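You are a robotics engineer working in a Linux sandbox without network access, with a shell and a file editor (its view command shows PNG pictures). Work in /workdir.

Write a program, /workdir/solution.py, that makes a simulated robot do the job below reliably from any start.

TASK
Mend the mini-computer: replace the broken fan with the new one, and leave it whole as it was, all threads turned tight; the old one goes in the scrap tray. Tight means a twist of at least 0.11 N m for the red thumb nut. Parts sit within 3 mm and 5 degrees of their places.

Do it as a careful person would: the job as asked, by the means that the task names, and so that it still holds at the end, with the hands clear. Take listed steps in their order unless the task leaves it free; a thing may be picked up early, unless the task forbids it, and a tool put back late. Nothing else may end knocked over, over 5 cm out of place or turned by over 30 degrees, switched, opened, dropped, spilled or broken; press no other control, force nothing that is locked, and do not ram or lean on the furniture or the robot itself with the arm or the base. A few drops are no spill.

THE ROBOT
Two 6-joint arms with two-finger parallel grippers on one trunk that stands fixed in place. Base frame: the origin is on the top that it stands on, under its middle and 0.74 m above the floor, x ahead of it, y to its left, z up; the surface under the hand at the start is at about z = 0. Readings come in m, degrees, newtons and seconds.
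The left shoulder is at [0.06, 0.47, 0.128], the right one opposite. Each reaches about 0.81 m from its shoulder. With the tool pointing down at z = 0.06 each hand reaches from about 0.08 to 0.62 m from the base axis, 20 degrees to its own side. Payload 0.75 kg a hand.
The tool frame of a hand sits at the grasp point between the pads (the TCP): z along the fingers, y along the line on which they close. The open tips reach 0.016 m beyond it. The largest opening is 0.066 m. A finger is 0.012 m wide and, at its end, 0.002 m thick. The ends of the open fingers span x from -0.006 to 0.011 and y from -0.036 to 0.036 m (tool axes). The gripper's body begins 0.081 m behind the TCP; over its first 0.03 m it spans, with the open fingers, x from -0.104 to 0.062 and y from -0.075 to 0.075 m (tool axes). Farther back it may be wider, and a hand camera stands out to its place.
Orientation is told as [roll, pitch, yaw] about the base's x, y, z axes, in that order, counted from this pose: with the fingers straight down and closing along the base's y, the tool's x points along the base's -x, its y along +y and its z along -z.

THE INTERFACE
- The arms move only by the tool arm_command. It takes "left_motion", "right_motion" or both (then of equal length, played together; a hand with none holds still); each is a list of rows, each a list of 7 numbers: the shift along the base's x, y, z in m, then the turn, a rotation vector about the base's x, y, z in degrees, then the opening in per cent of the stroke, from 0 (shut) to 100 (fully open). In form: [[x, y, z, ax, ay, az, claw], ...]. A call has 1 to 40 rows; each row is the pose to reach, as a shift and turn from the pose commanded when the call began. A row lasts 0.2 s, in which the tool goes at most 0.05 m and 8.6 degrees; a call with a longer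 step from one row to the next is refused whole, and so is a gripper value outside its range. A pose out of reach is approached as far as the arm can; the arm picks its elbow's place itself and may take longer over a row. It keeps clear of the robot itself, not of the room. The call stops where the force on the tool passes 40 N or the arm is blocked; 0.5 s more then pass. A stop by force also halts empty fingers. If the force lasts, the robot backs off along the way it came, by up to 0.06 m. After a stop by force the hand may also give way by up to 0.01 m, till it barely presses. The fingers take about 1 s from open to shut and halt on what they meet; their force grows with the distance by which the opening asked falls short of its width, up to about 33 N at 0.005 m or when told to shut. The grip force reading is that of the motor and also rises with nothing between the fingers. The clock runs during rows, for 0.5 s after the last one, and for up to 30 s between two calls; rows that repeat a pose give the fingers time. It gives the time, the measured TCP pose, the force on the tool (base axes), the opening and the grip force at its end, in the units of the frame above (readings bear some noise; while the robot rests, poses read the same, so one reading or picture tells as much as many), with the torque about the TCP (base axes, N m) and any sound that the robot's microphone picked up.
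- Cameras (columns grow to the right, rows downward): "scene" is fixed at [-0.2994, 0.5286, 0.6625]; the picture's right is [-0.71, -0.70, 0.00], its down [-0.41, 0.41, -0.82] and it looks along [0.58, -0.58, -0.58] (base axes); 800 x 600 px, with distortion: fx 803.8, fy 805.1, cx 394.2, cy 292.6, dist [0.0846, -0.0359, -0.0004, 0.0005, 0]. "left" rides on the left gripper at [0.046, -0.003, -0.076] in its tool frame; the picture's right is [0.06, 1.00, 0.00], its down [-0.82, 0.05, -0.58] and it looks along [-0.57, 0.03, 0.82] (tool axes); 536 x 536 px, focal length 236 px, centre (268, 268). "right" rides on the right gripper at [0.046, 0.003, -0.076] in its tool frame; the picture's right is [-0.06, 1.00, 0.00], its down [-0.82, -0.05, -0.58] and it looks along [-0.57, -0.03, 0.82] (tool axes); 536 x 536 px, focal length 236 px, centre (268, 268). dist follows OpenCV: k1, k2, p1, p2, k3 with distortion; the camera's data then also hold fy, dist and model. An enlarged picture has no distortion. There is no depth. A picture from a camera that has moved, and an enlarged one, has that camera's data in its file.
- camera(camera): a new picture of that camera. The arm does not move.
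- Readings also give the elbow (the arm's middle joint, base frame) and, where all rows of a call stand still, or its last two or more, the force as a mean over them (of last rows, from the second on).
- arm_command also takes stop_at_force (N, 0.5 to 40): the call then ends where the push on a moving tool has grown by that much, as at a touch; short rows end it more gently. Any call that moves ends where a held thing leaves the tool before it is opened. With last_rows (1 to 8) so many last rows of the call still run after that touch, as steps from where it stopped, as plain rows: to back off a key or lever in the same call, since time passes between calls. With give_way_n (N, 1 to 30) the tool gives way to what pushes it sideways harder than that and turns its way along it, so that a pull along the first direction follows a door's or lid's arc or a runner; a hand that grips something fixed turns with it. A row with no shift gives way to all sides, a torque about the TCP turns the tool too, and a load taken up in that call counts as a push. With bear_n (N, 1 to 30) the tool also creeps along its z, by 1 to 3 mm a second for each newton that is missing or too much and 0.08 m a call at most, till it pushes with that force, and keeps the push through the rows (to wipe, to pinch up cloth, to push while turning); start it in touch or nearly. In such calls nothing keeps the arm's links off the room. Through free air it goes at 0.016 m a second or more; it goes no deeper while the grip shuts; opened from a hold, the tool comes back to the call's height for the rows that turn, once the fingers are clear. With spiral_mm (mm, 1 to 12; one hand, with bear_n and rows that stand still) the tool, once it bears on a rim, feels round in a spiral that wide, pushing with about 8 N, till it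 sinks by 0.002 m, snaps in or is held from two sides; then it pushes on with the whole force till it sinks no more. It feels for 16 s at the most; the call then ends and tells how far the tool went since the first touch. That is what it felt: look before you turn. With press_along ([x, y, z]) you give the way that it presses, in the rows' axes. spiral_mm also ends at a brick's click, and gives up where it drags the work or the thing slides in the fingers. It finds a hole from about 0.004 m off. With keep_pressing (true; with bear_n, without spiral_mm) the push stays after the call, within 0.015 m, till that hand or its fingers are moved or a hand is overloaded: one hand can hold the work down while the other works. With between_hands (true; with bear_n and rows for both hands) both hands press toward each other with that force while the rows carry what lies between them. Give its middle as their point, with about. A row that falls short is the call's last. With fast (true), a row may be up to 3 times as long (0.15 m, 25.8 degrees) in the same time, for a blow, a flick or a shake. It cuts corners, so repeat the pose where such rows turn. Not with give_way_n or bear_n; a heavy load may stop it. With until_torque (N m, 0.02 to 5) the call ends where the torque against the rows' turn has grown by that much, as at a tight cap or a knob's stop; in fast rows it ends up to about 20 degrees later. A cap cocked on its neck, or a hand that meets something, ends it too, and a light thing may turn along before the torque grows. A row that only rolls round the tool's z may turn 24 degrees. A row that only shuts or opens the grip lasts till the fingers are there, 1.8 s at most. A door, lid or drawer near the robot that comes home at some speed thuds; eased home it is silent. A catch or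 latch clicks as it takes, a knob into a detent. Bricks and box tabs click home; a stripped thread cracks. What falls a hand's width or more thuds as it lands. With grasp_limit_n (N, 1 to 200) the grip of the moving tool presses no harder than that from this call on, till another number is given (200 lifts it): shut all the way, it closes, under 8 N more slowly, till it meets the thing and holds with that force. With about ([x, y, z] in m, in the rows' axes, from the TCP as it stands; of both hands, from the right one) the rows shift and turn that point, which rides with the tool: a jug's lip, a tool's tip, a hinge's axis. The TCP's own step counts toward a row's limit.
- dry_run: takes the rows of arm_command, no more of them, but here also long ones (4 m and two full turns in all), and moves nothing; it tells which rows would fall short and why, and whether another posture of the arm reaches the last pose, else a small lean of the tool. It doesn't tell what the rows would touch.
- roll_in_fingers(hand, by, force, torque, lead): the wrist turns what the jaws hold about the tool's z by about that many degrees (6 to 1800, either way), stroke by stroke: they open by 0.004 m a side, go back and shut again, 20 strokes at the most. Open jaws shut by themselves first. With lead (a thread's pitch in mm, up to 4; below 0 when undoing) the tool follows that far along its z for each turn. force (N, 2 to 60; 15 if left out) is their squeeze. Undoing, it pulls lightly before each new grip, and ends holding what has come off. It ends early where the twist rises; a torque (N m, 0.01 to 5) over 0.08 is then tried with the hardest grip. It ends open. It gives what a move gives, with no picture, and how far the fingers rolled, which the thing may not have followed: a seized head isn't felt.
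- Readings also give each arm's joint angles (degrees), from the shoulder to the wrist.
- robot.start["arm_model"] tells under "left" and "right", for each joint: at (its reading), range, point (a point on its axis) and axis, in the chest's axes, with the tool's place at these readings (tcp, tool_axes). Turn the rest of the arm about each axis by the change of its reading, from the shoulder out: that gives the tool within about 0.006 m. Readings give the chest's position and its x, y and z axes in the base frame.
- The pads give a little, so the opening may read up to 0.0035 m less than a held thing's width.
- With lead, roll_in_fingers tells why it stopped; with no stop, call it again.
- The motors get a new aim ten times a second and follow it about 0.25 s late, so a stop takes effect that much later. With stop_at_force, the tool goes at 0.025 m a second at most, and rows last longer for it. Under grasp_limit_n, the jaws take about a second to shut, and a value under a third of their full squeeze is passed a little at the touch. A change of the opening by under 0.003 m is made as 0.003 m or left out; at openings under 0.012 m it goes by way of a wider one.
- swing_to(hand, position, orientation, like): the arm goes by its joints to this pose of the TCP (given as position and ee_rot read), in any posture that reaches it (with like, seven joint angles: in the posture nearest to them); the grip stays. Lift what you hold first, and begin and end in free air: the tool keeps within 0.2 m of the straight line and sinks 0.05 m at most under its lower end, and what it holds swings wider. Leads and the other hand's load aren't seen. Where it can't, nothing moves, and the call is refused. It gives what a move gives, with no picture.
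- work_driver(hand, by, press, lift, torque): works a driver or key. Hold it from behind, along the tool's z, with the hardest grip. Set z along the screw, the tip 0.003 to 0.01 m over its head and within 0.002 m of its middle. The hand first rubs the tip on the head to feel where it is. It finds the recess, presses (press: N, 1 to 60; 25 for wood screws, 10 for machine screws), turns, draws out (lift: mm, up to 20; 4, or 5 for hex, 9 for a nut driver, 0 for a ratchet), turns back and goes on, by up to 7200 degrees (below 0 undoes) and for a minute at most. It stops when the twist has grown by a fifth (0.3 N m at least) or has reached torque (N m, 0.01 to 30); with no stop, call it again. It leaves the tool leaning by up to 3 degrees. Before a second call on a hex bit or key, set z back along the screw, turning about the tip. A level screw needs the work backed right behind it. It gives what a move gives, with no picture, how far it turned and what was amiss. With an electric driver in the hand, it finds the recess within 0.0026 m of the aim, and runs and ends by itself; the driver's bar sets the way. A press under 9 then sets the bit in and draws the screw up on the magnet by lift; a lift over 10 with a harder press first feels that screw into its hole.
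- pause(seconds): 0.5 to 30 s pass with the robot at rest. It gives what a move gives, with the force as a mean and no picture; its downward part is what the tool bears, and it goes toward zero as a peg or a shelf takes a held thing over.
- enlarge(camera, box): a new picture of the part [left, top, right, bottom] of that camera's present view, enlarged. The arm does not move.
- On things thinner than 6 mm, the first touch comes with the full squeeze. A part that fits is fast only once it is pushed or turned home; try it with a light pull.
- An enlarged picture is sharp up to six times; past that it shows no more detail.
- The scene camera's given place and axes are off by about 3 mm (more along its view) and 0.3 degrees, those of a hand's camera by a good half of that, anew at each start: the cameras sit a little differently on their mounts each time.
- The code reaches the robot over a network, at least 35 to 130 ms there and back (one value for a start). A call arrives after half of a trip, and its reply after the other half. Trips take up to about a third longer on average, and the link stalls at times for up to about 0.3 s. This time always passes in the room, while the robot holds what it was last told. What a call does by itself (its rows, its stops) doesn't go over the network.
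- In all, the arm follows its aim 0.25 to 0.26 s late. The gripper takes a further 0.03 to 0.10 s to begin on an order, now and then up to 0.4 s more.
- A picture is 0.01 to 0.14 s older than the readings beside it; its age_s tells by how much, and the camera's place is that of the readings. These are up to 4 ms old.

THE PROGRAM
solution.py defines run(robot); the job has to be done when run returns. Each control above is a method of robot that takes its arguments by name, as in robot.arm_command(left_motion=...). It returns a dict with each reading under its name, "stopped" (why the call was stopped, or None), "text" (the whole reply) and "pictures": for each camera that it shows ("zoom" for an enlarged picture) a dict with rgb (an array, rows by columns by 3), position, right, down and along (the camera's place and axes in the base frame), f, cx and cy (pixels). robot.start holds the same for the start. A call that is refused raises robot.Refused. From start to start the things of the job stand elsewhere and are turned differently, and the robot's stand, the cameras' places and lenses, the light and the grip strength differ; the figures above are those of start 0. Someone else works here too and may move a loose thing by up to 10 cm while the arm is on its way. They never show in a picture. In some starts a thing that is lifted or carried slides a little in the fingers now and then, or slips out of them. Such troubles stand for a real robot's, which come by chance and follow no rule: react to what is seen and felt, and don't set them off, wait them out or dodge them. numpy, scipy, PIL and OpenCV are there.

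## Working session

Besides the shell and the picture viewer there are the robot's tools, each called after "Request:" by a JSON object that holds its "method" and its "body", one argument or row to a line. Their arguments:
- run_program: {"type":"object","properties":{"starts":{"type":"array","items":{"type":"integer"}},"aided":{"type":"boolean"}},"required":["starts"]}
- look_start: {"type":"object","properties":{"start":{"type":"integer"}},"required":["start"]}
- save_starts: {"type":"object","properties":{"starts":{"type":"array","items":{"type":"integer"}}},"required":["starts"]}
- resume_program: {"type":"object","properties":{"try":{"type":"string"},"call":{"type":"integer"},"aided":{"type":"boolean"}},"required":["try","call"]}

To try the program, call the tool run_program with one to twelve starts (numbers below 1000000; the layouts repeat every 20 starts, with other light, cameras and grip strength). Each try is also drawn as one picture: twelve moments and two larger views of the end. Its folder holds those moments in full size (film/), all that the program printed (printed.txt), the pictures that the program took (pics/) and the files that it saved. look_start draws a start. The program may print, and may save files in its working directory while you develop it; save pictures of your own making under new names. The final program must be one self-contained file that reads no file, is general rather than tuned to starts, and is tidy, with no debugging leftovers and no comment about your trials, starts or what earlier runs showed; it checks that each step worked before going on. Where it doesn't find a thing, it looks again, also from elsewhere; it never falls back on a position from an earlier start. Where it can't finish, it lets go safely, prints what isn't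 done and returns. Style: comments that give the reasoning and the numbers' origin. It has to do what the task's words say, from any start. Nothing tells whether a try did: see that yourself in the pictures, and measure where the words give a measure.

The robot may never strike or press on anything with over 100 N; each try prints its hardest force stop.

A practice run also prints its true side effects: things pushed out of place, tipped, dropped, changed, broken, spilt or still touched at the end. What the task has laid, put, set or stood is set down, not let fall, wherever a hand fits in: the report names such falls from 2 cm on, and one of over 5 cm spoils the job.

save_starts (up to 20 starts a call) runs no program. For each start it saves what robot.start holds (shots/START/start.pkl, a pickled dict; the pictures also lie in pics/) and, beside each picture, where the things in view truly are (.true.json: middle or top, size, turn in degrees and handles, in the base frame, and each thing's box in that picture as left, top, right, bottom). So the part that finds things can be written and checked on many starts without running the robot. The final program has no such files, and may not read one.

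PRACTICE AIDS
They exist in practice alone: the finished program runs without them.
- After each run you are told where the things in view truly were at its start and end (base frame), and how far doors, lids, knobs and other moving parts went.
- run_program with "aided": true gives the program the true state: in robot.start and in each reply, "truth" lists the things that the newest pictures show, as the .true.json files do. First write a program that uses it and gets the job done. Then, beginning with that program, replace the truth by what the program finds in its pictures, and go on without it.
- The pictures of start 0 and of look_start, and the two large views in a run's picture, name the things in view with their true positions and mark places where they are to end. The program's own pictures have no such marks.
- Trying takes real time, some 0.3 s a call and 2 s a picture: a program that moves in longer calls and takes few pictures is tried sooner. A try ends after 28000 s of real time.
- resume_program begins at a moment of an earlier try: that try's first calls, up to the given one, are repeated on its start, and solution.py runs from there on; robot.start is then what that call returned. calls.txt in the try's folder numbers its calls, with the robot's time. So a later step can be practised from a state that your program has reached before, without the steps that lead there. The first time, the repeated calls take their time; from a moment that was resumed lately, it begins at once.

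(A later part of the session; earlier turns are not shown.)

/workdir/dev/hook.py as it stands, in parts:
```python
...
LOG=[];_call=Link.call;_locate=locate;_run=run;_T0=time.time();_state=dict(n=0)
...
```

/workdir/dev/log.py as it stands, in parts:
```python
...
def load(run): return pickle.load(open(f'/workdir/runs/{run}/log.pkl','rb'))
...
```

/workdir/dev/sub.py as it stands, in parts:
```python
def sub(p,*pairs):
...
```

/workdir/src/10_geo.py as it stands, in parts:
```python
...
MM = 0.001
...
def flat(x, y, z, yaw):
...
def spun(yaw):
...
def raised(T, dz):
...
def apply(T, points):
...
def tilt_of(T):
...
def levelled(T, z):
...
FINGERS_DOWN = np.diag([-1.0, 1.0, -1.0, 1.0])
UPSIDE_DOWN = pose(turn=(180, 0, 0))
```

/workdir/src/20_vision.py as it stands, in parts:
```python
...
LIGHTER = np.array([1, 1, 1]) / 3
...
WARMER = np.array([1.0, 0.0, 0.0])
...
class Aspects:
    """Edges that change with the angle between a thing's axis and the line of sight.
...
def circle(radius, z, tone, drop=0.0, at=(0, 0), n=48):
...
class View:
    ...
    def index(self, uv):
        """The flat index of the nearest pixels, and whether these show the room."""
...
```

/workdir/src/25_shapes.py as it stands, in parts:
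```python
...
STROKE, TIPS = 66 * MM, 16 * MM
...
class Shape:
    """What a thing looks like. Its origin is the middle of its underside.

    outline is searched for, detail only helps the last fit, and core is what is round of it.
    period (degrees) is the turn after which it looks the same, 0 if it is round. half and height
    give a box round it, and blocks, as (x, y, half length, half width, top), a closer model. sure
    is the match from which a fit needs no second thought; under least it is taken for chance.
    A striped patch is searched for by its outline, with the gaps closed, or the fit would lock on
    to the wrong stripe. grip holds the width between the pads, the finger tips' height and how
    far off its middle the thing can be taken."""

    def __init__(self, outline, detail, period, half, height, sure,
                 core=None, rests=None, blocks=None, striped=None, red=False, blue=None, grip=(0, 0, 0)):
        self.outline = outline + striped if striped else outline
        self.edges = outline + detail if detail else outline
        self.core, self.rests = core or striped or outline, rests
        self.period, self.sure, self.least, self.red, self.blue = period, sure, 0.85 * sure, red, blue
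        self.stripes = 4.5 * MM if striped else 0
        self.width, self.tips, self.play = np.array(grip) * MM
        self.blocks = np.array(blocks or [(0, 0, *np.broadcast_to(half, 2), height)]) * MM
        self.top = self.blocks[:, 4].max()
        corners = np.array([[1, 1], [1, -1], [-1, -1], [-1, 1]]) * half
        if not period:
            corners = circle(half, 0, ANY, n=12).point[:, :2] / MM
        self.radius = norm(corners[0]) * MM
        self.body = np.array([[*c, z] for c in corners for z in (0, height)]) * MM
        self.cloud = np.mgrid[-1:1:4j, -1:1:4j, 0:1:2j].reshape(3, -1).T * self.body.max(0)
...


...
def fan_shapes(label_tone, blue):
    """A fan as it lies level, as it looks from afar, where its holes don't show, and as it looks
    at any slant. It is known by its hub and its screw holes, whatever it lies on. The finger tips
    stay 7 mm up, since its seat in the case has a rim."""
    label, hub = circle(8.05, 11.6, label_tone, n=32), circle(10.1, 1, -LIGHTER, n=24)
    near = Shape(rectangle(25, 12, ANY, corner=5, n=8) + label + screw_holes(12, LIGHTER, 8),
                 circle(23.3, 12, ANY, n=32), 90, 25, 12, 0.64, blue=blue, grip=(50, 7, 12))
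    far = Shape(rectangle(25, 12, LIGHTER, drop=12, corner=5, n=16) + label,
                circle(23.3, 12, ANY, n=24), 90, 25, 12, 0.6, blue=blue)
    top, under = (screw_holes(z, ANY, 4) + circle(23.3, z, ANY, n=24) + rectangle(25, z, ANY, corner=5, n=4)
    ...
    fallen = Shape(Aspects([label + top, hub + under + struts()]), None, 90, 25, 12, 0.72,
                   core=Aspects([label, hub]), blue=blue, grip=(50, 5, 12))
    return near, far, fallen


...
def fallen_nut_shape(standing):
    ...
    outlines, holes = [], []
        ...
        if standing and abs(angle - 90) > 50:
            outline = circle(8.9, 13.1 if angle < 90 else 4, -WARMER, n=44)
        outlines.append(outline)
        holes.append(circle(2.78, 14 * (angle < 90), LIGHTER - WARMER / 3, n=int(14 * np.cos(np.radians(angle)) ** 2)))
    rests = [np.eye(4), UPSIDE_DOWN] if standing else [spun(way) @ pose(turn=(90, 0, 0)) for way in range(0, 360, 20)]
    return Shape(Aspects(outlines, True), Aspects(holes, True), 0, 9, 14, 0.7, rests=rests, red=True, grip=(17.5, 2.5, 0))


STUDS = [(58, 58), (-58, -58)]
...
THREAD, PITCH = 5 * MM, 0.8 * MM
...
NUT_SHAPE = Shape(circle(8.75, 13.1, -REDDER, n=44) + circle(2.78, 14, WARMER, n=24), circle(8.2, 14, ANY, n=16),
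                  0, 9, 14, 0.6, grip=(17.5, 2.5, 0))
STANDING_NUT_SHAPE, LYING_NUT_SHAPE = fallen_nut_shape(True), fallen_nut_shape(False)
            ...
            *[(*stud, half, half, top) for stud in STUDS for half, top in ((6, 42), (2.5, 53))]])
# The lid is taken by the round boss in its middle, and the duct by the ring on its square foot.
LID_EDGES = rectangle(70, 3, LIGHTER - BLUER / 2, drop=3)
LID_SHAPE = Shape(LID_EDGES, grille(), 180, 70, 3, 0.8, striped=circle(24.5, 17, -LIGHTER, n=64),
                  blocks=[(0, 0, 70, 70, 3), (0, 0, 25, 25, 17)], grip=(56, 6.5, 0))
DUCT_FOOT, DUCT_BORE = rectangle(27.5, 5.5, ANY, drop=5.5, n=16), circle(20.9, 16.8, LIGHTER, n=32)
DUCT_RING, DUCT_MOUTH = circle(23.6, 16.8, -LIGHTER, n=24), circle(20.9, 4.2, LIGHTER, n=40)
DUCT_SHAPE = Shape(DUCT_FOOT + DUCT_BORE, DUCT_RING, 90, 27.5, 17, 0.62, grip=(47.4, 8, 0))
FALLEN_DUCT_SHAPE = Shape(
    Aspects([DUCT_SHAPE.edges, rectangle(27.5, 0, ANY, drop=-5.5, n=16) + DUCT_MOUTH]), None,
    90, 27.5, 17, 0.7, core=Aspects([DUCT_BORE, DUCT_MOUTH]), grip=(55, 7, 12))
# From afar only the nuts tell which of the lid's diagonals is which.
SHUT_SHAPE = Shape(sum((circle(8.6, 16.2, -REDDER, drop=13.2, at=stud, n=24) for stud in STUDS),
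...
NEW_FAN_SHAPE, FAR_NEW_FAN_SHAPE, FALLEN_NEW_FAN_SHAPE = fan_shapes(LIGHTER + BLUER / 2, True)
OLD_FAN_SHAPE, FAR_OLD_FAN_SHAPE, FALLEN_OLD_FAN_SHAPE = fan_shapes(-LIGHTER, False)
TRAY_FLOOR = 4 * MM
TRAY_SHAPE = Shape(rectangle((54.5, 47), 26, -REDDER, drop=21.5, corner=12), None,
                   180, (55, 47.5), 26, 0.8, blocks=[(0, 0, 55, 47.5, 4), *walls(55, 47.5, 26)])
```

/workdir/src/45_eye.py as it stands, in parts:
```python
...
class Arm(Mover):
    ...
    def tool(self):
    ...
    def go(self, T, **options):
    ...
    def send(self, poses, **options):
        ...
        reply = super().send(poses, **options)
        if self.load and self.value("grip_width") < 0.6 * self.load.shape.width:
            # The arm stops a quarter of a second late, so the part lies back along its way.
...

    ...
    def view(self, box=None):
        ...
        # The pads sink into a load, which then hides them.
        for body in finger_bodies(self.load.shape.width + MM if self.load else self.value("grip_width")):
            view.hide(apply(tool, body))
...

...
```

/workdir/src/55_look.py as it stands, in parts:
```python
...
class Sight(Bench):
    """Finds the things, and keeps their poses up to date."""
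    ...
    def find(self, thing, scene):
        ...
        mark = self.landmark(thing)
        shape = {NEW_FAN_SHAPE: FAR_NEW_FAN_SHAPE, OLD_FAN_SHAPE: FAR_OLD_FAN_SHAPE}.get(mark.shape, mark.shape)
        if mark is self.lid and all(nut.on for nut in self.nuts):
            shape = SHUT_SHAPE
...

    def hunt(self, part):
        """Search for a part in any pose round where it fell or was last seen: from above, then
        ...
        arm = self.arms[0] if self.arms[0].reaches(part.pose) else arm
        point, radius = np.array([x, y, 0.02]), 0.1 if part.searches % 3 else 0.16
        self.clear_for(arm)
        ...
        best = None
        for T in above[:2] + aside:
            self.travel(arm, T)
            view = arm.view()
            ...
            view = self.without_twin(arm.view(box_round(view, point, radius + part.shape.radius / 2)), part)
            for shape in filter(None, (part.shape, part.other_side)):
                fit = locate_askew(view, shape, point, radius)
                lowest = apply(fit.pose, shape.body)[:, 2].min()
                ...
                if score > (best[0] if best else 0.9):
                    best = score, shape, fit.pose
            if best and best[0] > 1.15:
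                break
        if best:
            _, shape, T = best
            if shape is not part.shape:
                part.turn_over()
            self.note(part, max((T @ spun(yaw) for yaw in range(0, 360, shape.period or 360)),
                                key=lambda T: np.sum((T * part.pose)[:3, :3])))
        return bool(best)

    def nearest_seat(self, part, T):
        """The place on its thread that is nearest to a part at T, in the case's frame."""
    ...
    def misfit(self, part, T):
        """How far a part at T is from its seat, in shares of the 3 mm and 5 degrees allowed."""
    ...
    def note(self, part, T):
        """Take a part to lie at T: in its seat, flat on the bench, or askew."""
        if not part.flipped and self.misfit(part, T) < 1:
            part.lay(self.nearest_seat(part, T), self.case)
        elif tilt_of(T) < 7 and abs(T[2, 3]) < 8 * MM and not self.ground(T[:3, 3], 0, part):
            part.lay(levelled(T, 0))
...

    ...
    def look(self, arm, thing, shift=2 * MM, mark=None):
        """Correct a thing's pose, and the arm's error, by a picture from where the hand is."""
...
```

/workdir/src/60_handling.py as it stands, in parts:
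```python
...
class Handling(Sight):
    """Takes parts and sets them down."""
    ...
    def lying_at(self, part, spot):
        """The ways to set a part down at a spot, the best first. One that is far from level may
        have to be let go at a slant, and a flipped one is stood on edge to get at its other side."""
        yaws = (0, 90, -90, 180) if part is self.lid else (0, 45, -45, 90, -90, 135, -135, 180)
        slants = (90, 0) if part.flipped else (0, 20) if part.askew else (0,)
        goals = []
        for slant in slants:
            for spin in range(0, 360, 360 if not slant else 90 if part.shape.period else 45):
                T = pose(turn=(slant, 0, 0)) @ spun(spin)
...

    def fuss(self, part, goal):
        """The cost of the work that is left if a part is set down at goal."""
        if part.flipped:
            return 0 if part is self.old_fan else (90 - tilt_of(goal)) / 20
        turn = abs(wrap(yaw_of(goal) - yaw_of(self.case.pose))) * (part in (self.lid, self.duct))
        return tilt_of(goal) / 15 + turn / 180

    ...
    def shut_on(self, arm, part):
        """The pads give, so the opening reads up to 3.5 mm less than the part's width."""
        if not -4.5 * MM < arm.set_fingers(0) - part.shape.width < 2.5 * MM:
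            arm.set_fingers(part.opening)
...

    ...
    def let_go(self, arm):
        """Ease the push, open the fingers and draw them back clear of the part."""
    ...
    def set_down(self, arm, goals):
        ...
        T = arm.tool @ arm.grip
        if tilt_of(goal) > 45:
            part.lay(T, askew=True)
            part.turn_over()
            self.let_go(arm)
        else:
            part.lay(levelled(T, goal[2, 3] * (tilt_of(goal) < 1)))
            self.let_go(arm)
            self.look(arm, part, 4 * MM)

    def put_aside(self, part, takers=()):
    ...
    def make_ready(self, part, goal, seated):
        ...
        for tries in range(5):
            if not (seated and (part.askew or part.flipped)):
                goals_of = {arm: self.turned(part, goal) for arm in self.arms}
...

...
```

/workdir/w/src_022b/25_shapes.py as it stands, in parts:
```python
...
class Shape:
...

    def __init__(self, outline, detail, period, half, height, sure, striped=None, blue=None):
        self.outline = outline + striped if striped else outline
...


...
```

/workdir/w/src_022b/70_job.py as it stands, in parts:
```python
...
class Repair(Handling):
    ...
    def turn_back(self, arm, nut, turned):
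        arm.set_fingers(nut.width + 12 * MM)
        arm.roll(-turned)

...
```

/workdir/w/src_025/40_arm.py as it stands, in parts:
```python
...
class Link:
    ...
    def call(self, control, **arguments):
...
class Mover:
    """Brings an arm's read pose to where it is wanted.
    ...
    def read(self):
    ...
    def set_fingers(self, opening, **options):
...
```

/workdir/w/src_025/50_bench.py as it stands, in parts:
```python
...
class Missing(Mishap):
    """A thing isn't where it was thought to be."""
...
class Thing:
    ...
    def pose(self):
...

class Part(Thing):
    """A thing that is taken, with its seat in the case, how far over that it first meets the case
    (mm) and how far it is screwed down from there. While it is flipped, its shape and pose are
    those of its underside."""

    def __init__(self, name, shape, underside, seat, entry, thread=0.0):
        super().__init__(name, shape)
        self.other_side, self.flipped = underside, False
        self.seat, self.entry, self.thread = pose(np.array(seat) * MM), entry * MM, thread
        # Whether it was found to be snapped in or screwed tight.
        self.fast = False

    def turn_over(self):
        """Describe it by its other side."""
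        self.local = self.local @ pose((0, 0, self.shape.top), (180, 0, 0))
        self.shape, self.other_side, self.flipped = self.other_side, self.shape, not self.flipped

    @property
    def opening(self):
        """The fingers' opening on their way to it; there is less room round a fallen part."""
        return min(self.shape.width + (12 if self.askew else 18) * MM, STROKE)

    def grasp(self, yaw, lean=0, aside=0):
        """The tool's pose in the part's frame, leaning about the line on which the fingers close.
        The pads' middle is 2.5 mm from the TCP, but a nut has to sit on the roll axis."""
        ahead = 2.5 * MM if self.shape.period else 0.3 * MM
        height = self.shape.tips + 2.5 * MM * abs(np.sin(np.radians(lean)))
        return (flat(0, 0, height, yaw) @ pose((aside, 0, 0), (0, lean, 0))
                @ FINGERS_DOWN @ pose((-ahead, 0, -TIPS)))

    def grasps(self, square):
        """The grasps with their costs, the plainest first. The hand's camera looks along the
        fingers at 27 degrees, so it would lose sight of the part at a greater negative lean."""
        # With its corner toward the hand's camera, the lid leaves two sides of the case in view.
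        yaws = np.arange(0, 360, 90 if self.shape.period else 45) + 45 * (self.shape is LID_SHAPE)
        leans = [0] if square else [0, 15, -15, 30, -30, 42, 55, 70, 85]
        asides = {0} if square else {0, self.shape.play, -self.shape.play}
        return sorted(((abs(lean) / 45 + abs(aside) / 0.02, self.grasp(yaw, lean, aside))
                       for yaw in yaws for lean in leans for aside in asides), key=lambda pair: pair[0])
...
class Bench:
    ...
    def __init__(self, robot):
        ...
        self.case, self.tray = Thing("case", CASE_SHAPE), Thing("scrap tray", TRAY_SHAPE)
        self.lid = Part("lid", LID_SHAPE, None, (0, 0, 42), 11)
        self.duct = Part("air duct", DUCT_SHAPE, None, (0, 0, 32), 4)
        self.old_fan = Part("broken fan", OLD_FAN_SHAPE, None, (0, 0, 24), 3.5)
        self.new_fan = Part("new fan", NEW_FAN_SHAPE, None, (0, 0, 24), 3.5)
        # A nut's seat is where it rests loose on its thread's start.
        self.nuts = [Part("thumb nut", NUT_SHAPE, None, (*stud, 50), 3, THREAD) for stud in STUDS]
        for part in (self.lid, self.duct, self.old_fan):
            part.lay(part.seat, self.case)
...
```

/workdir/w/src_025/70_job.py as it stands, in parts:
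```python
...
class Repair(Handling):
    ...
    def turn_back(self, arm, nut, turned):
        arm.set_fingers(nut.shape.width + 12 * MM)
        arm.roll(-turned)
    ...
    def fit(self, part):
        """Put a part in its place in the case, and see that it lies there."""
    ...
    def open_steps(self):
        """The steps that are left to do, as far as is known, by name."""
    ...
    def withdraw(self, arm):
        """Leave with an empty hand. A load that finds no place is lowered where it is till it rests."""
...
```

View /workdir/w/o.png

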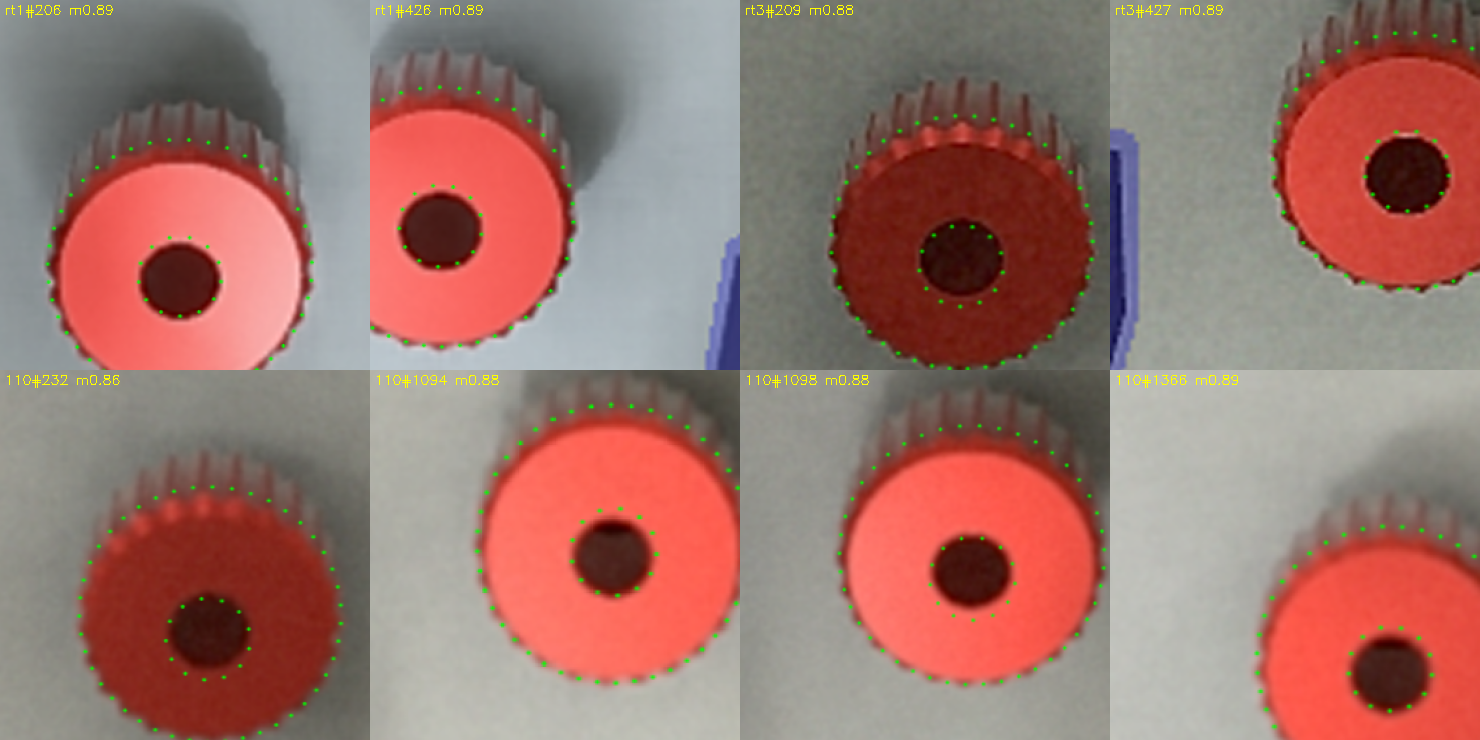

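```bash
cd /workdir; export OMP_NUM_THREADS=1 OPENBLAS_NUM_THREADS=1; python3 - <<'E'
import sys,re;sys.path.insert(0,'dev')
from sub import sub
sub('25_shapes.py',
("circle(8.9, 13.1 if angle < 90 else 4, -WARMER, n=44)","circle(9.15, 13.1 if angle < 90 else 4, -WARMER, n=44)"),
("""        holes.append(circle(2.78, 14 * (angle < 90), LIGHTER - WARMER / 3, n=int(14 * np.cos(np.radians(angle)) ** 2)))
    rests = [np.eye(4), UPSIDE_DOWN] if standing else [spun(way) @ pose(turn=(90, 0, 0)) for way in range(0, 360, 20)]
    return Shape(Aspects(outlines, True), Aspects(holes, True), 0, 9, 14, 0.7, rests=rests, red=True, grip=(17.5, 2.5, 0))
""","""        holes.append(circle(2.75, 14 * (angle < 90), LIGHTER - WARMER / 3,
                            n=int(16 * np.cos(np.radians(angle)) ** 2)))
    on_side = [spun(way) @ pose(turn=(90, 0, 0)) for way in range(0, 360, 20)]
    return Shape(Aspects(outlines, True), Aspects(holes, True), 0, 9, 14, 0.7,
                 rests=[np.eye(4), UPSIDE_DOWN] if standing else on_side, red=True)
"""),
("""    to the wrong stripe. grip holds the width between the pads, the finger tips' height and how
    far off its middle the thing can be taken.\"\"\"""","""    to the wrong stripe. rests are the ways it can lie, if there are only a few.\"\"\""""),
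(", blue=None, grip=(0, 0, 0)):",", blue=None):"),
("        self.width, self.tips, self.play = np.array(grip) * MM\n",""),
("""It is known by its hub and its screw holes, whatever it lies on. The finger tips
    stay 7 mm up, since its seat in the case has a rim.\"\"\"""","""It is known by its hub and its screw holes, whatever it lies on.\"\"\""""),
(", blue=blue, grip=(50, 7, 12))",", blue=blue)"),
("""0.72,
                   core=Aspects([label, hub]), blue=blue, grip=(50, 5, 12))""","""0.72,
                   core=Aspects([label, hub]), blue=blue)"""),
("0, 9, 14, 0.6, grip=(17.5, 2.5, 0))","0, 9, 14, 0.6)"),
("# The lid is taken by the round boss in its middle, and the duct by the ring on its square foot.\n",""),
("(0, 0, 25, 25, 17)], grip=(56, 6.5, 0))","(0, 0, 25, 25, 17)])"),
("0.62, grip=(47.4, 8, 0))","0.62)"),
("DUCT_MOUTH]), grip=(55, 7, 12))","DUCT_MOUTH]))"),
)
s=open('src/50_bench.py').read()
a=s.index('class Part(Thing):');b=s.index('    def grasps(self, square):')
s=s[:a]+'''class Part(Thing):
    """A thing that is taken. Sizes are given in mm.

    shapes tell how it looks when it lies level, when it is askew and, last, when it is on its side.
    holds give the width between the pads, the finger tips' height and how far off its middle it can
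    be taken; the last is for when it lies upside down. entry is how far over its seat it first
    meets the case, and thread how far it is screwed down from that seat."""

    def __init__(self, name, shapes, holds, seat, entry, thread=0.0):
        self.shapes, self.holds = shapes, np.array(holds) * MM
        super().__init__(name, shapes[0])
        self.seat, self.entry, self.thread = pose(np.array(seat) * MM), entry * MM, thread
        # Whether it was found to be snapped in or screwed tight.
        self.fast = False

    def lay(self, local, on=None, askew=False):
        super().lay(local, on, askew)
        self.flipped = tilt_of(local) > 120
        self.shape = self.shapes[(1 if abs(local[2, 2]) > 0.7 else -1) if askew else 0]
        self.width, self.tips, self.play = self.holds[-1 if self.flipped else 0]

    @property
    def opening(self):
        """The fingers' opening on their way to it; there is less room round a fallen part."""
        return min(self.width + (12 if self.askew else 18) * MM, STROKE)

    def grasp(self, yaw, lean=0, aside=0):
        """The tool's pose in the part's frame, leaning about the line on which the fingers close.
        The pads' middle is 2.5 mm from the TCP, but a nut that is turned has to sit on the roll axis.
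        Leaning fingers stay higher, to clear the ground, and reach past a nut's widest place."""
        ahead = 2.5 * MM if self.shape.period or lean else 0.3 * MM
        sin = np.sin(np.radians(lean))
        past, rise = (0, 2.5 * MM) if self.shape.period else (3.5 * MM, 4 * MM)
        face = raised(UPSIDE_DOWN, self.shape.top) if self.flipped else np.eye(4)
        return (face @ flat(0, 0, self.tips + rise * abs(sin), yaw)
                @ pose((aside - past * sin, 0, 0), (0, lean, 0)) @ FINGERS_DOWN @ pose((-ahead, 0, -TIPS)))

'''+s[b:]
open('src/50_bench.py','w').write(s)
sub('50_bench.py',
("{0, self.shape.play, -self.shape.play}","{0, self.play, -self.play}"),
("""        self.lid = Part("lid", LID_SHAPE, None, (0, 0, 42), 11)
        self.duct = Part("air duct", DUCT_SHAPE, None, (0, 0, 32), 4)
        self.old_fan = Part("broken fan", OLD_FAN_SHAPE, None, (0, 0, 24), 3.5)
        self.new_fan = Part("new fan", NEW_FAN_SHAPE, None, (0, 0, 24), 3.5)
        # A nut's seat is where it rests loose on its thread's start.
        self.nuts = [Part("thumb nut", NUT_SHAPE, None, (*stud, 50), 3, THREAD) for stud in STUDS]
""","""        # The lid is taken by the round boss in its middle, and the duct by the ring on its square foot.
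        self.lid = Part("lid", [LID_SHAPE] * 2, [(56, 6.5, 0)], (0, 0, 42), 11)
        self.duct = Part("air duct", [DUCT_SHAPE, FALLEN_DUCT_SHAPE], [(47.4, 8, 0), (55, 7, 12)], (0, 0, 32), 4)
        # The finger tips stay 7 mm up a fan, since its seat in the case has a rim.
        fan = [(50, 7, 12), (50, 5, 12)], (0, 0, 24), 3.5
        self.old_fan = Part("broken fan", [OLD_FAN_SHAPE, FALLEN_OLD_FAN_SHAPE], *fan)
        self.new_fan = Part("new fan", [NEW_FAN_SHAPE, FALLEN_NEW_FAN_SHAPE], *fan)
        # A nut's seat is where it rests loose on its thread's start.
        self.nuts = [Part("thumb nut", [NUT_SHAPE, STANDING_NUT_SHAPE, LYING_NUT_SHAPE], [(17.5, 2.5, 0)],
                          (*stud, 50), 3, THREAD) for stud in STUDS]
"""))
sub('45_eye.py',("0.6 * self.load.shape.width","0.6 * self.load.width"),("self.load.shape.width + MM","self.load.width + MM"))
sub('55_look.py',
("""        shape = {NEW_FAN_SHAPE: FAR_NEW_FAN_SHAPE, OLD_FAN_SHAPE: FAR_OLD_FAN_SHAPE}.get(mark.shape, mark.shape)
""","""        shape = {self.new_fan: FAR_NEW_FAN_SHAPE, self.old_fan: FAR_OLD_FAN_SHAPE, self.duct: DUCT_SHAPE,
                 **dict.fromkeys(self.nuts, STANDING_NUT_SHAPE)}.get(mark, mark.shape)
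"""),
("point, radius = np.array([x, y, 0.02])","point, radius = np.array([x, y, 0.03])"),
("""        for T in above[:2] + aside:
""","""        # From above, a nut looks the same on either end.
        for T in (above[:2] if part.shape.period or not aside else []) + aside:
"""),
("            for shape in filter(None, (part.shape, part.other_side)):\n","            for shape in part.shapes[1:]:\n"),
("                    best = score, shape, fit.pose\n","                    best = score, fit.pose\n"),
("""            _, shape, T = best
            if shape is not part.shape:
                part.turn_over()
            self.note(part, max((T @ spun(yaw) for yaw in range(0, 360, shape.period or 360)),
""","""            self.note(part, max((best[1] @ spun(yaw) for yaw in range(0, 360, part.shape.period or 360)),
"""),
("""        \"\"\"Take a part to lie at T: in its seat, flat on the bench, or askew.\"\"\"
        if not part.flipped and self.misfit(part, T) < 1:
            part.lay(self.nearest_seat(part, T), self.case)
""","""        \"\"\"Take a part to lie at T: in its seat, scrapped, flat on the bench, or askew.\"\"\"
        in_tray = inv(self.tray.pose) @ T
        if self.misfit(part, T) < 1:
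            part.lay(self.nearest_seat(part, T), self.case)
        elif part is self.old_fan and (abs(apply(in_tray, part.shape.body)) < TRAY_SPACE).all():
            part.lay(in_tray, self.tray)
"""))
sub('25_shapes.py',("TRAY_FLOOR = 4 * MM\n","# What stays within this box is in the tray, though it may lean on a wall.\nTRAY_FLOOR, TRAY_SPACE = 4 * MM, np.array([57, 50, 40]) * MM\n"))
sub('60_handling.py',
("""        \"\"\"The ways to set a part down at a spot, the best first. One that is far from level may
        have to be let go at a slant, and a flipped one is stood on edge to get at its other side.\"\"\"""",
"""        \"\"\"The ways to set a part down at a spot, the best first. So near the bench a hand can turn
        by only about 100 degrees. A part that is far from level may therefore have to be let go at
        a slant from which it tips on to its foot, or on to its side, to be taken again.\"\"\""""),
("""        slants = (90, 0) if part.flipped else (0, 20) if part.askew else (0,)
        goals = []
        for slant in slants:
""","""        slants, goals = (20, 45, 68, 90) if part.shape.period else (20, 112), []
        for slant in [0] + [slant for slant in slants if slant < tilt_of(part.pose) - 10]:
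"""),
("""        if part.flipped:
            return 0 if part is self.old_fan else (90 - tilt_of(goal)) / 20
""",""),
("return tilt_of(goal) / 15 + turn / 180","return tilt_of(goal) / 20 + turn / 180"),
("arm.set_fingers(0) - part.shape.width","arm.set_fingers(0) - part.width"),
("""        if tilt_of(goal) > 45:
            part.lay(T, askew=True)
            part.turn_over()
            self.let_go(arm)
        else:
            part.lay(levelled(T, goal[2, 3] * (tilt_of(goal) < 1)))
            self.let_go(arm)
            self.look(arm, part, 4 * MM)
""","""        slanted = tilt_of(goal) > 1
        part.lay(T if slanted else levelled(T, goal[2, 3]), askew=slanted)
        self.let_go(arm)
        if not slanted:
            self.look(arm, part, 4 * MM)
        elif not self.hunt(part):
            raise Missing(part)
"""),
("if not (seated and (part.askew or part.flipped)):","if not (seated and part.askew):"))
sub('70_job.py',("nut.shape.width + 12","nut.width + 12"))
E
grep -n "shape.width\|shape.tips\|shape.play\|turn_over\|other_side\|FALLEN_NUT" src/*.py
cat > dev/exp_drop.py <<'E'
# ---- injected drops (development only)
import zlib
def tr(reply,name): return [(np.round(np.array(t['centre'])*1e3).astype(int).tolist(),t['yaw'],t['tilt']) for t in reply.get('truth') or [] if 'centre' in t and name in t['name']]
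_drive2=Mover.drive;_lift=Handling.lift;DROP=dict(left=None,count=0,seen={})
def lift2(self,arm,part):
    rng=DROP['rng'];key=(id(part),bool(part.on));DROP['left']=None
    if key not in DROP['seen'] and not part.askew:
        DROP['seen'][key]=1
        if rng.random()<CHANCE[part.name.split()[-1]] and DROP['count']<MAXDROPS: DROP['left']=int(rng.choice([1,2,2,3,3,4]))
    return _lift(self,arm,part)
Handling.lift=lift2
def drive3(self,q,*a,**k):
    if self.load and DROP['left'] is not None:
        if DROP['left']==0:
            DROP['left']=None;DROP['count']+=1;share=DROP['rng'].uniform(.1,1);q0=self.joints
            _drive2(self,q0+share*(q-q0),*a,**k);part=self.load;T=self.tool@self.grip
            # the fingers open while the arm goes on a little
            self.opening=min(part.width+.008,STROKE);Mover.send(self,[self.command]*2);self.opening=0
            self.link.call('pause',seconds=.5)
            msg='DROP %s at %s n%d'%(part.name,np.round(T[:3,3]*1e3),_state['n']);print(msg);LOG.append(dict(kind='note',where='drop',text=msg))
            self.go(raised(self.tool,.02));self.send([self.command]*5)
        else: DROP['left']-=1
    return _drive2(self,q,*a,**k)
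Mover.drive=drive3
_note=Sight.note
def note2(self,part,T):
    _note(self,part,T);msg='NOTED %s c%s tilt %.0f on %s askew %s | true %s n%d'%(part.name,np.round(apply(T,[0,0,part.shape.top/2])*1e3),tilt_of(T),part.on and part.on.name,part.askew,tr(self.link.reading,part.name.split()[-1] if 'fan' not in part.name else part.name),_state['n']);print(msg);LOG.append(dict(kind='note',where='note',text=msg))
Sight.note=note2
CHANCE=dict(nut=.3,lid=.35,duct=.35,fan=.8);MAXDROPS=4
def _run(robot):
    DROP['rng']=np.random.default_rng(zlib.crc32(robot.start['pictures']['scene']['rgb'].tobytes()))
    repair,mishaps,shaken=Repair(robot),0,False
    for _ in range(80):
        steps=repair.open_steps()
        if not steps or mishaps>14+DROP['count'] or time.time()-_T0>4200: break
        name,step=('clearing up',repair.recover) if shaken else steps[0]
        try: step();shaken=False
        except (Mishap,robot.Refused) as mishap:
            print(f"While {name}: {mishap}. n{_state['n']}");mishaps,shaken=mishaps+1,True
    for arm in repair.arms: repair.withdraw(arm)
    left=[name for name,_ in repair.open_steps()]
    print("Not done: "+", ".join(left)+"." if left else "The fan is replaced.")
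E
python3 dev/build.py dev/hook.py dev/exp_drop.py; cat dev/util.py | head -30; ls dev w | head -100
```

```text
2070 lines
import glob,pickle,json,sys
def load_src(g,upto='99'):
    for f in sorted(glob.glob('/workdir/src/*.py')):
        if f.split('/')[-1][:2]<=upto: exec(compile(open(f).read(),f,'exec'),g)
    g['np'].set_printoptions(precision=2,suppress=True,linewidth=200)
def draw(g,view,items,scale=1):
    cv2,np=g['cv2'],g['np']
    im=view.data['rgb'][:,:,::-1].copy();im=(255*(im/255)**0.8).astype(np.uint8)
    im[view.hidden>0]=(im[view.hidden>0]*0.7+[60,0,0]).astype(np.uint8)
    im=cv2.resize(im,None,fx=scale,fy=scale,interpolation=cv2.INTER_CUBIC)
    for (E,T),col in zip(items,[(0,255,0),(255,0,255),(0,255,255),(255,255,0)]*5):
        for a in view.crossing(E,T)[1]:
            if abs(a).max()<3000: cv2.circle(im,(int((a[0]+.5)*scale*16-8),int((a[1]+.5)*scale*16-8)),12,col,-1,cv2.LINE_AA,4)
    return im
def sheet(g,ims,cols,sz=None,path='/workdir/w/o.png'):
    cv2,np=g['cv2'],g['np']
    if sz: ims=[cv2.resize(i,(sz,int(sz*i.shape[0]/i.shape[1])),interpolation=cv2.INTER_AREA) for i in ims]
    H=max(i.shape[0] for i in ims);W=max(i.shape[1] for i in ims)
    ims=[np.pad(i,((0,H-i.shape[0]),(0,W-i.shape[1]),(0,0))) for i in ims]
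    while len(ims)%cols: ims.append(ims[0]*0)
    cv2.imwrite(path,np.vstack([np.hstack(ims[i:i+cols]) for i in range(0,len(ims),cols)]))
def plots(grid,cols,w=260,h=230,path='/workdir/w/o.png',line=False):
    """grid: list of (title,[(x,y),...])"""
    import cv2,numpy as np
    ims=[];C=[(0,0,220),(0,160,0),(220,0,0),(0,160,220),(200,0,200),(160,160,0),(0,0,0),(120,120,120),(0,90,140)]
    for t,S in grid:
        im=np.full((h,w,3),255,np.uint8);S=[(np.array(x,float),np.array(y,float)) for x,y in S]
        X=np.concatenate([x for x,y in S]);Y=np.concatenate([y for x,y in S]);x0,x1,y0,y1=X.min(),X.max()+1e-9,Y.min(),Y.max()+1e-9
        f=lambda x,y:(int(8+(x-x0)/(x1-x0)*(w-16)),int(h-16-(y-y0)/(y1-y0)*(h-34)))
        cv2.line(im,f(x0,0),f(x1,0),(200,200,200));cv2.line(im,f(0,y0),f(0,y1),(200,200,200))
dev:
acc.py
base0.py
bench.py
build.py
exp_drop.py
exp_flip.py
exp_spiral.py
exp_tight.py
fit0.py
fits.py
hook.py
kin0.py
lib0.py
log.py
mont.py
refit.py
sub.py
util.py
x0.py

w:
a.png
a.py
a.txt
an14.py
an15.py
an15b.py
an16.py
ask.py
ask0.py
ask1.py
ask2.py
ask3.py
b.png
b.py
b.txt
blue.py
c.py
cal1.pkl
cal1.py
cal2.py
cal3.py
cal4.py
cal5.py
case.py
d.py
dim.py
e.py
f0.png
f1.png
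f10.png
f11.png
f12.png
f13.png
f14.png
f15.png
f16.png
f17.png
f18.png
f19.png
f20.png
f21.png
f4.png
f5.png
f6.png
f7.png
f8.png
f9.png
fancal.py
fing.pkl
fing.py
fing2.py
fing3.py
fingP.pkl
fingP2.pkl
fl.py
fr.py
fr2.py
fr3.py
fr4.py
hist.py
low.py
m0.png
m1.png
map.py
mis.py
mnt.py
mnt2.py
mnt3.py
nut.py
nutang.py
nutb.py
nutent.py
nutm.txt
o.png
o1.png
off1.py
reach.py
sc.py
```

Request:
{"method": "run_program", "body": {
  "starts": [200,201,202,203,204,205,206,207,208,209,210,211],
  "aided": true
}}

```text
start 200: the program ran to its end; ended at 293 s after 259 calls; force stops 0; side effects: none; picture: runs/027_start200/film.png
truly, at the start (base frame, m): mini-computer middle [0.187, 0.07, 0.027], turned -62.0 degrees; air duct middle [0.187, 0.07, 0.041], turned -62.0 degrees; computer lid middle [0.187, 0.07, 0.051], turned -62.0 degrees; new fan middle [0.384, 0.017, 0.006], turned 65.0 degrees; red thumb nut middle [0.109, 0.094, 0.052], turned -62.0 degrees; red thumb nut middle [0.265, 0.045, 0.052], turned -62.0 degrees; broken fan middle [0.187, 0.07, 0.03], turned -62.0 degrees; scrap tray top [0.27, -0.114, 0.004], turned 88.0 degrees; scrap tray middle [0.27, -0.114, 0.013], turned 88.0 degrees; hard drive middle [0.355, -0.234, 0.058], turned -90.0 degrees; repair leaflet middle [0.59, 0.056, 0.133], turned -92.0 degrees; hard drive middle [0.355, -0.278, 0.058], turned -90.0 degrees; server fan middle [0.455, -0.253, 0.048], turned -90.0 degrees; hard drive middle [0.355, -0.322, 0.058], turned -90.0 degrees; controller card middle [0.261, -0.3, 0.037], turned -90.0 degrees; drive holder middle [0.368, -0.3, 0.012], turned -90.0 degrees
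truly, at the end (base frame, m): mini-computer middle [0.187, 0.071, 0.027], turned -62.0 degrees; air duct middle [0.187, 0.071, 0.041], turned -62.0 degrees; computer lid middle [0.187, 0.071, 0.051], turned -62.0 degrees; new fan middle [0.384, 0.017, 0.006], turned 65.0 degrees; red thumb nut middle [0.109, 0.094, 0.052], turned -62.0 degrees; red thumb nut middle [0.283, 0.07, 0.007], turned -67.0 degrees; broken fan middle [0.187, 0.071, 0.03], turned -62.0 degrees; scrap tray top [0.27, -0.114, 0.004], turned 88.0 degrees; hard drive middle [0.355, -0.366, 0.058], turned -90.0 degrees; hard drive middle [0.355, -0.322, 0.058], turned -90.0 degrees; controller card middle [0.261, -0.3, 0.037], turned -90.0 degrees; hard drive middle [0.355, -0.278, 0.058], turned -90.0 degrees; drive comb middle [0.25, -0.475, 0.008], turned -90.0 degrees; server frame middle [0.38, -0.505, 0.068], turned -90.0 degrees; dust screen middle [0.455, -0.347, 0.056], turned -90.0 degrees; hard drive middle [0.355, -0.234, 0.058], turned -90.0 degrees
DROP thumb nut at [282.  69.  75.] n149
While taking off the first nut: the thumb nut slipped out of the fingers. n150
NOTED thumb nut c[283.  76.  15.] tilt 92 on None askew True | true [([109, 94, 52], -62.0, 0), ([283, 70, 7], -67.0, 0)] n170
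While taking off the first nut: there is no way to put the thumb nut aside. n175
While taking off the first nut: there is no way to put the thumb nut aside. n181
While taking off the first nut: there is no way to put the thumb nut aside. n187
While taking off the first nut: there is no way to put the thumb nut aside. n193
While taking off the first nut: there is no way to put the thumb nut aside. n199
While taking off the first nut: there is no way to put the thumb nut aside. n205
While taking off the first nut: there is no way to put the thumb nut aside. n211
While taking off the first nut: there is no way to put the thumb nut aside. n217
While taking off the first nut: there is no way to put the thumb nut aside. n223
While taking off the first nut: there is no way to put the thumb nut aside. n229
While taking off the first nut: there is no way to put the thumb nut aside. n235
While taking off the first nut: there is no way to put the thumb nut aside. n241
While taking off the first nut: there is no way to put the thumb nut aside. n247
While taking off the first nut: there is no way to put the thumb nut aside. n253
While taking off the first nut: there is no way to put the thumb nut aside. n259
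Not done: taking off the first nut, taking off the second nut, taking off the lid, taking off the air duct, scrapping the broken fan, fitting the new fan, fitting the air duct, fitting the lid, tightening the first nut, tightening the second nut.
real 554 s, fits 143 s

start 201: the program ran to its end; ended at 1329 s after 1079 calls; force stops 0; side effects: none; picture: runs/027_start201/film.png
truly, at the start (base frame, m): mini-computer middle [0.319, 0.28, 0.027], turned -56.0 degrees; air duct middle [0.319, 0.28, 0.041], turned -56.0 degrees; computer lid middle [0.319, 0.28, 0.051], turned -56.0 degrees; new fan middle [0.293, 0.008, 0.006], turned -80.0 degrees; red thumb nut middle [0.238, 0.296, 0.052], turned -56.0 degrees; red thumb nut middle [0.399, 0.264, 0.052], turned -56.0 degrees; broken fan middle [0.319, 0.28, 0.03], turned -56.0 degrees; scrap tray top [0.413, 0.046, 0.004], turned -48.0 degrees; server frame middle [0.38, -0.405, 0.068], turned -90.0 degrees; front panel middle [0.412, -0.615, 0.064], turned -90.0 degrees; vented panel middle [0.449, -0.615, 0.064], turned -90.0 degrees; hard drive middle [0.355, -0.266, 0.058], turned -90.0 degrees; panel holder middle [0.468, -0.615, 0.014], turned -90.0 degrees; dust screen middle [0.455, -0.247, 0.056], turned -90.0 degrees; hard drive middle [0.355, -0.222, 0.058], turned -90.0 degrees; server leaflet middle [0.644, -0.345, 0.133], turned -90.0 degrees
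truly, at the end (base frame, m): mini-computer middle [0.316, 0.284, 0.027], turned -57.0 degrees; air duct middle [0.316, 0.284, 0.041], turned -57.0 degrees; computer lid middle [0.316, 0.283, 0.051], turned -57.0 degrees; new fan middle [0.316, 0.284, 0.03], turned -147.0 degrees; red thumb nut middle [0.236, 0.302, 0.052], turned 98.0 degrees; red thumb nut middle [0.396, 0.267, 0.052], turned -84.0 degrees; broken fan middle [0.41, 0.041, 0.01], turned 42.0 degrees; scrap tray top [0.413, 0.045, 0.004], turned -48.0 degrees; server frame middle [0.38, -0.405, 0.068], turned -90.0 degrees; drive comb middle [0.25, -0.375, 0.008], turned -90.0 degrees; hard drive middle [0.355, -0.266, 0.058], turned -90.0 degrees; hard drive middle [0.355, -0.222, 0.058], turned -90.0 degrees; front panel middle [0.412, -0.615, 0.064], turned -90.0 degrees; controller card middle [0.261, -0.2, 0.037], turned -90.0 degrees; dust screen middle [0.455, -0.247, 0.056], turned -90.0 degrees; vented panel middle [0.449, -0.615, 0.064], turned -90.0 degrees
DROP broken fan at [399. 119.  77.] n392
While scrapping the broken fan: the broken fan slipped out of the fingers. n393
NOTED broken fan c[372. 148.   3.] tilt 180 on None askew True | true [([375, 154, 6], -144.0, 180)] n406
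NOTED broken fan c[321. 111.  27.] tilt 89 on None askew True | true [([328, 114, 25], 35.0, 90)] n461
DROP new fan at [313. 278.  35.] n519
While fitting the new fan: the new fan slipped out of the fingers. n520
NOTED new fan c[313. 279.  34.] tilt 4 on None askew True | true [([317, 283, 32], -147.0, 4)] n533
The fan is replaced.
real 2137 s, fits 486 s

start 202: the program ran to its end; ended at 1430 s after 1003 calls; force stops 0; side effects: none; picture: runs/027_start202/film.png
truly, at the start (base frame, m): mini-computer middle [0.345, 0.019, 0.027], turned -68.0 degrees; air duct middle [0.345, 0.019, 0.041], turned -68.0 degrees; computer lid middle [0.345, 0.019, 0.051], turned -68.0 degrees; new fan middle [0.312, -0.158, 0.006], turned -97.0 degrees; red thumb nut middle [0.27, 0.05, 0.052], turned -68.0 degrees; red thumb nut middle [0.421, -0.013, 0.052], turned -68.0 degrees; broken fan middle [0.345, 0.019, 0.03], turned -68.0 degrees; scrap tray top [0.156, -0.14, 0.004], turned 60.0 degrees; hard drive middle [0.305, -0.334, 0.058], turned -90.0 degrees; server fan middle [0.405, -0.353, 0.048], turned -90.0 degrees; hard drive middle [0.305, -0.378, 0.058], turned -90.0 degrees; repair leaflet middle [0.568, -0.062, 0.133], turned -94.0 degrees; hard drive middle [0.305, -0.422, 0.058], turned -90.0 degrees; scrap tray middle [0.156, -0.14, 0.013], turned 60.0 degrees; drive holder middle [0.317, -0.4, 0.012], turned -90.0 degrees; dust screen middle [0.405, -0.447, 0.056], turned -90.0 degrees
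truly, at the end (base frame, m): mini-computer middle [0.349, 0.019, 0.027], turned -70.0 degrees; air duct middle [0.349, 0.018, 0.041], turned -70.0 degrees; computer lid middle [0.349, 0.018, 0.051], turned -70.0 degrees; new fan middle [0.349, 0.019, 0.03], turned -70.0 degrees; red thumb nut middle [0.275, 0.054, 0.052], turned 24.0 degrees; red thumb nut middle [0.423, -0.016, 0.052], turned 2.0 degrees; broken fan middle [0.156, -0.138, 0.01], turned -30.0 degrees; scrap tray top [0.156, -0.138, 0.004], turned 60.0 degrees; hard drive middle [0.305, -0.422, 0.058], turned -90.0 degrees; hard drive middle [0.305, -0.466, 0.058], turned -90.0 degrees; hard drive middle [0.305, -0.378, 0.058], turned -90.0 degrees; hard drive middle [0.305, -0.334, 0.058], turned -90.0 degrees; dust screen middle [0.405, -0.447, 0.056], turned -90.0 degrees; controller card middle [0.211, -0.4, 0.037], turned -90.0 degrees; server fan middle [0.405, -0.353, 0.048], turned -90.0 degrees; drive holder middle [0.317, -0.4, 0.012], turned -90.0 degrees
While scrapping the broken fan: the broken fan slipped out of the fingers. n403
NOTED broken fan c[281. -23.  30.] tilt 26 on None askew True | true [([280, -24, 29], -65.0, 27)] n436
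The fan is replaced.
real 2302 s, fits 532 s

start 203: the program ran to its end; ended at 2988 s after 1340 calls; force stops 0; side effects: none; picture: runs/027_start203/film.png
truly, at the start (base frame, m): mini-computer middle [0.41, 0.174, 0.027], turned -42.0 degrees; air duct middle [0.41, 0.174, 0.041], turned -42.0 degrees; computer lid middle [0.41, 0.174, 0.051], turned -42.0 degrees; new fan middle [0.249, 0.113, 0.006], turned 17.0 degrees; red thumb nut middle [0.328, 0.169, 0.052], turned -42.0 degrees; red thumb nut middle [0.492, 0.178, 0.052], turned -42.0 degrees; broken fan middle [0.41, 0.174, 0.03], turned -42.0 degrees; scrap tray top [0.339, -0.114, 0.004], turned 31.0 degrees; scrap tray middle [0.339, -0.114, 0.013], turned 31.0 degrees; hard drive middle [0.355, -0.234, 0.058], turned -90.0 degrees; hard drive middle [0.355, -0.278, 0.058], turned -90.0 degrees; server fan middle [0.455, -0.253, 0.048], turned -90.0 degrees; controller card middle [0.261, -0.3, 0.037], turned -90.0 degrees; hard drive middle [0.355, -0.322, 0.058], turned -90.0 degrees; repair leaflet middle [0.633, 0.028, 0.133], turned -90.0 degrees; drive holder middle [0.367, -0.3, 0.012], turned -90.0 degrees
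truly, at the end (base frame, m): mini-computer middle [0.409, 0.175, 0.027], turned -41.0 degrees; air duct middle [0.439, 0.404, 0.009], turned 142.0 degrees; computer lid middle [0.273, 0.339, 0.009], turned -40.0 degrees; new fan middle [0.409, 0.175, 0.03], turned 49.0 degrees; red thumb nut middle [0.24, 0.212, 0.007], turned -70.0 degrees; red thumb nut middle [0.511, 0.311, 0.007], turned -135.0 degrees; broken fan middle [0.339, -0.113, 0.01], turned -58.0 degrees; scrap tray top [0.34, -0.113, 0.004], turned 31.0 degrees; hard drive middle [0.355, -0.366, 0.058], turned -90.0 degrees; hard drive middle [0.355, -0.322, 0.058], turned -90.0 degrees; controller card middle [0.261, -0.3, 0.037], turned -90.0 degrees; drive comb middle [0.25, -0.475, 0.008], turned -90.0 degrees; hard drive middle [0.355, -0.278, 0.058], turned -90.0 degrees; server frame middle [0.38, -0.505, 0.068], turned -90.0 degrees; dust screen middle [0.455, -0.347, 0.056], turned -90.0 degrees; hard drive middle [0.355, -0.234, 0.058], turned -90.0 degrees
0, 180)] n469
NOTED new fan c[119. 169.  22.] tilt 90 on None askew True | true [([116, 165, 25], -130.0, 90)] n521
NOTED new fan c[119. 176.   1.] tilt 2 on None askew False | true [([107, 166, 6], 6.0, 0)] n565
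While fitting the air duct: the air duct isn't where it was. n607
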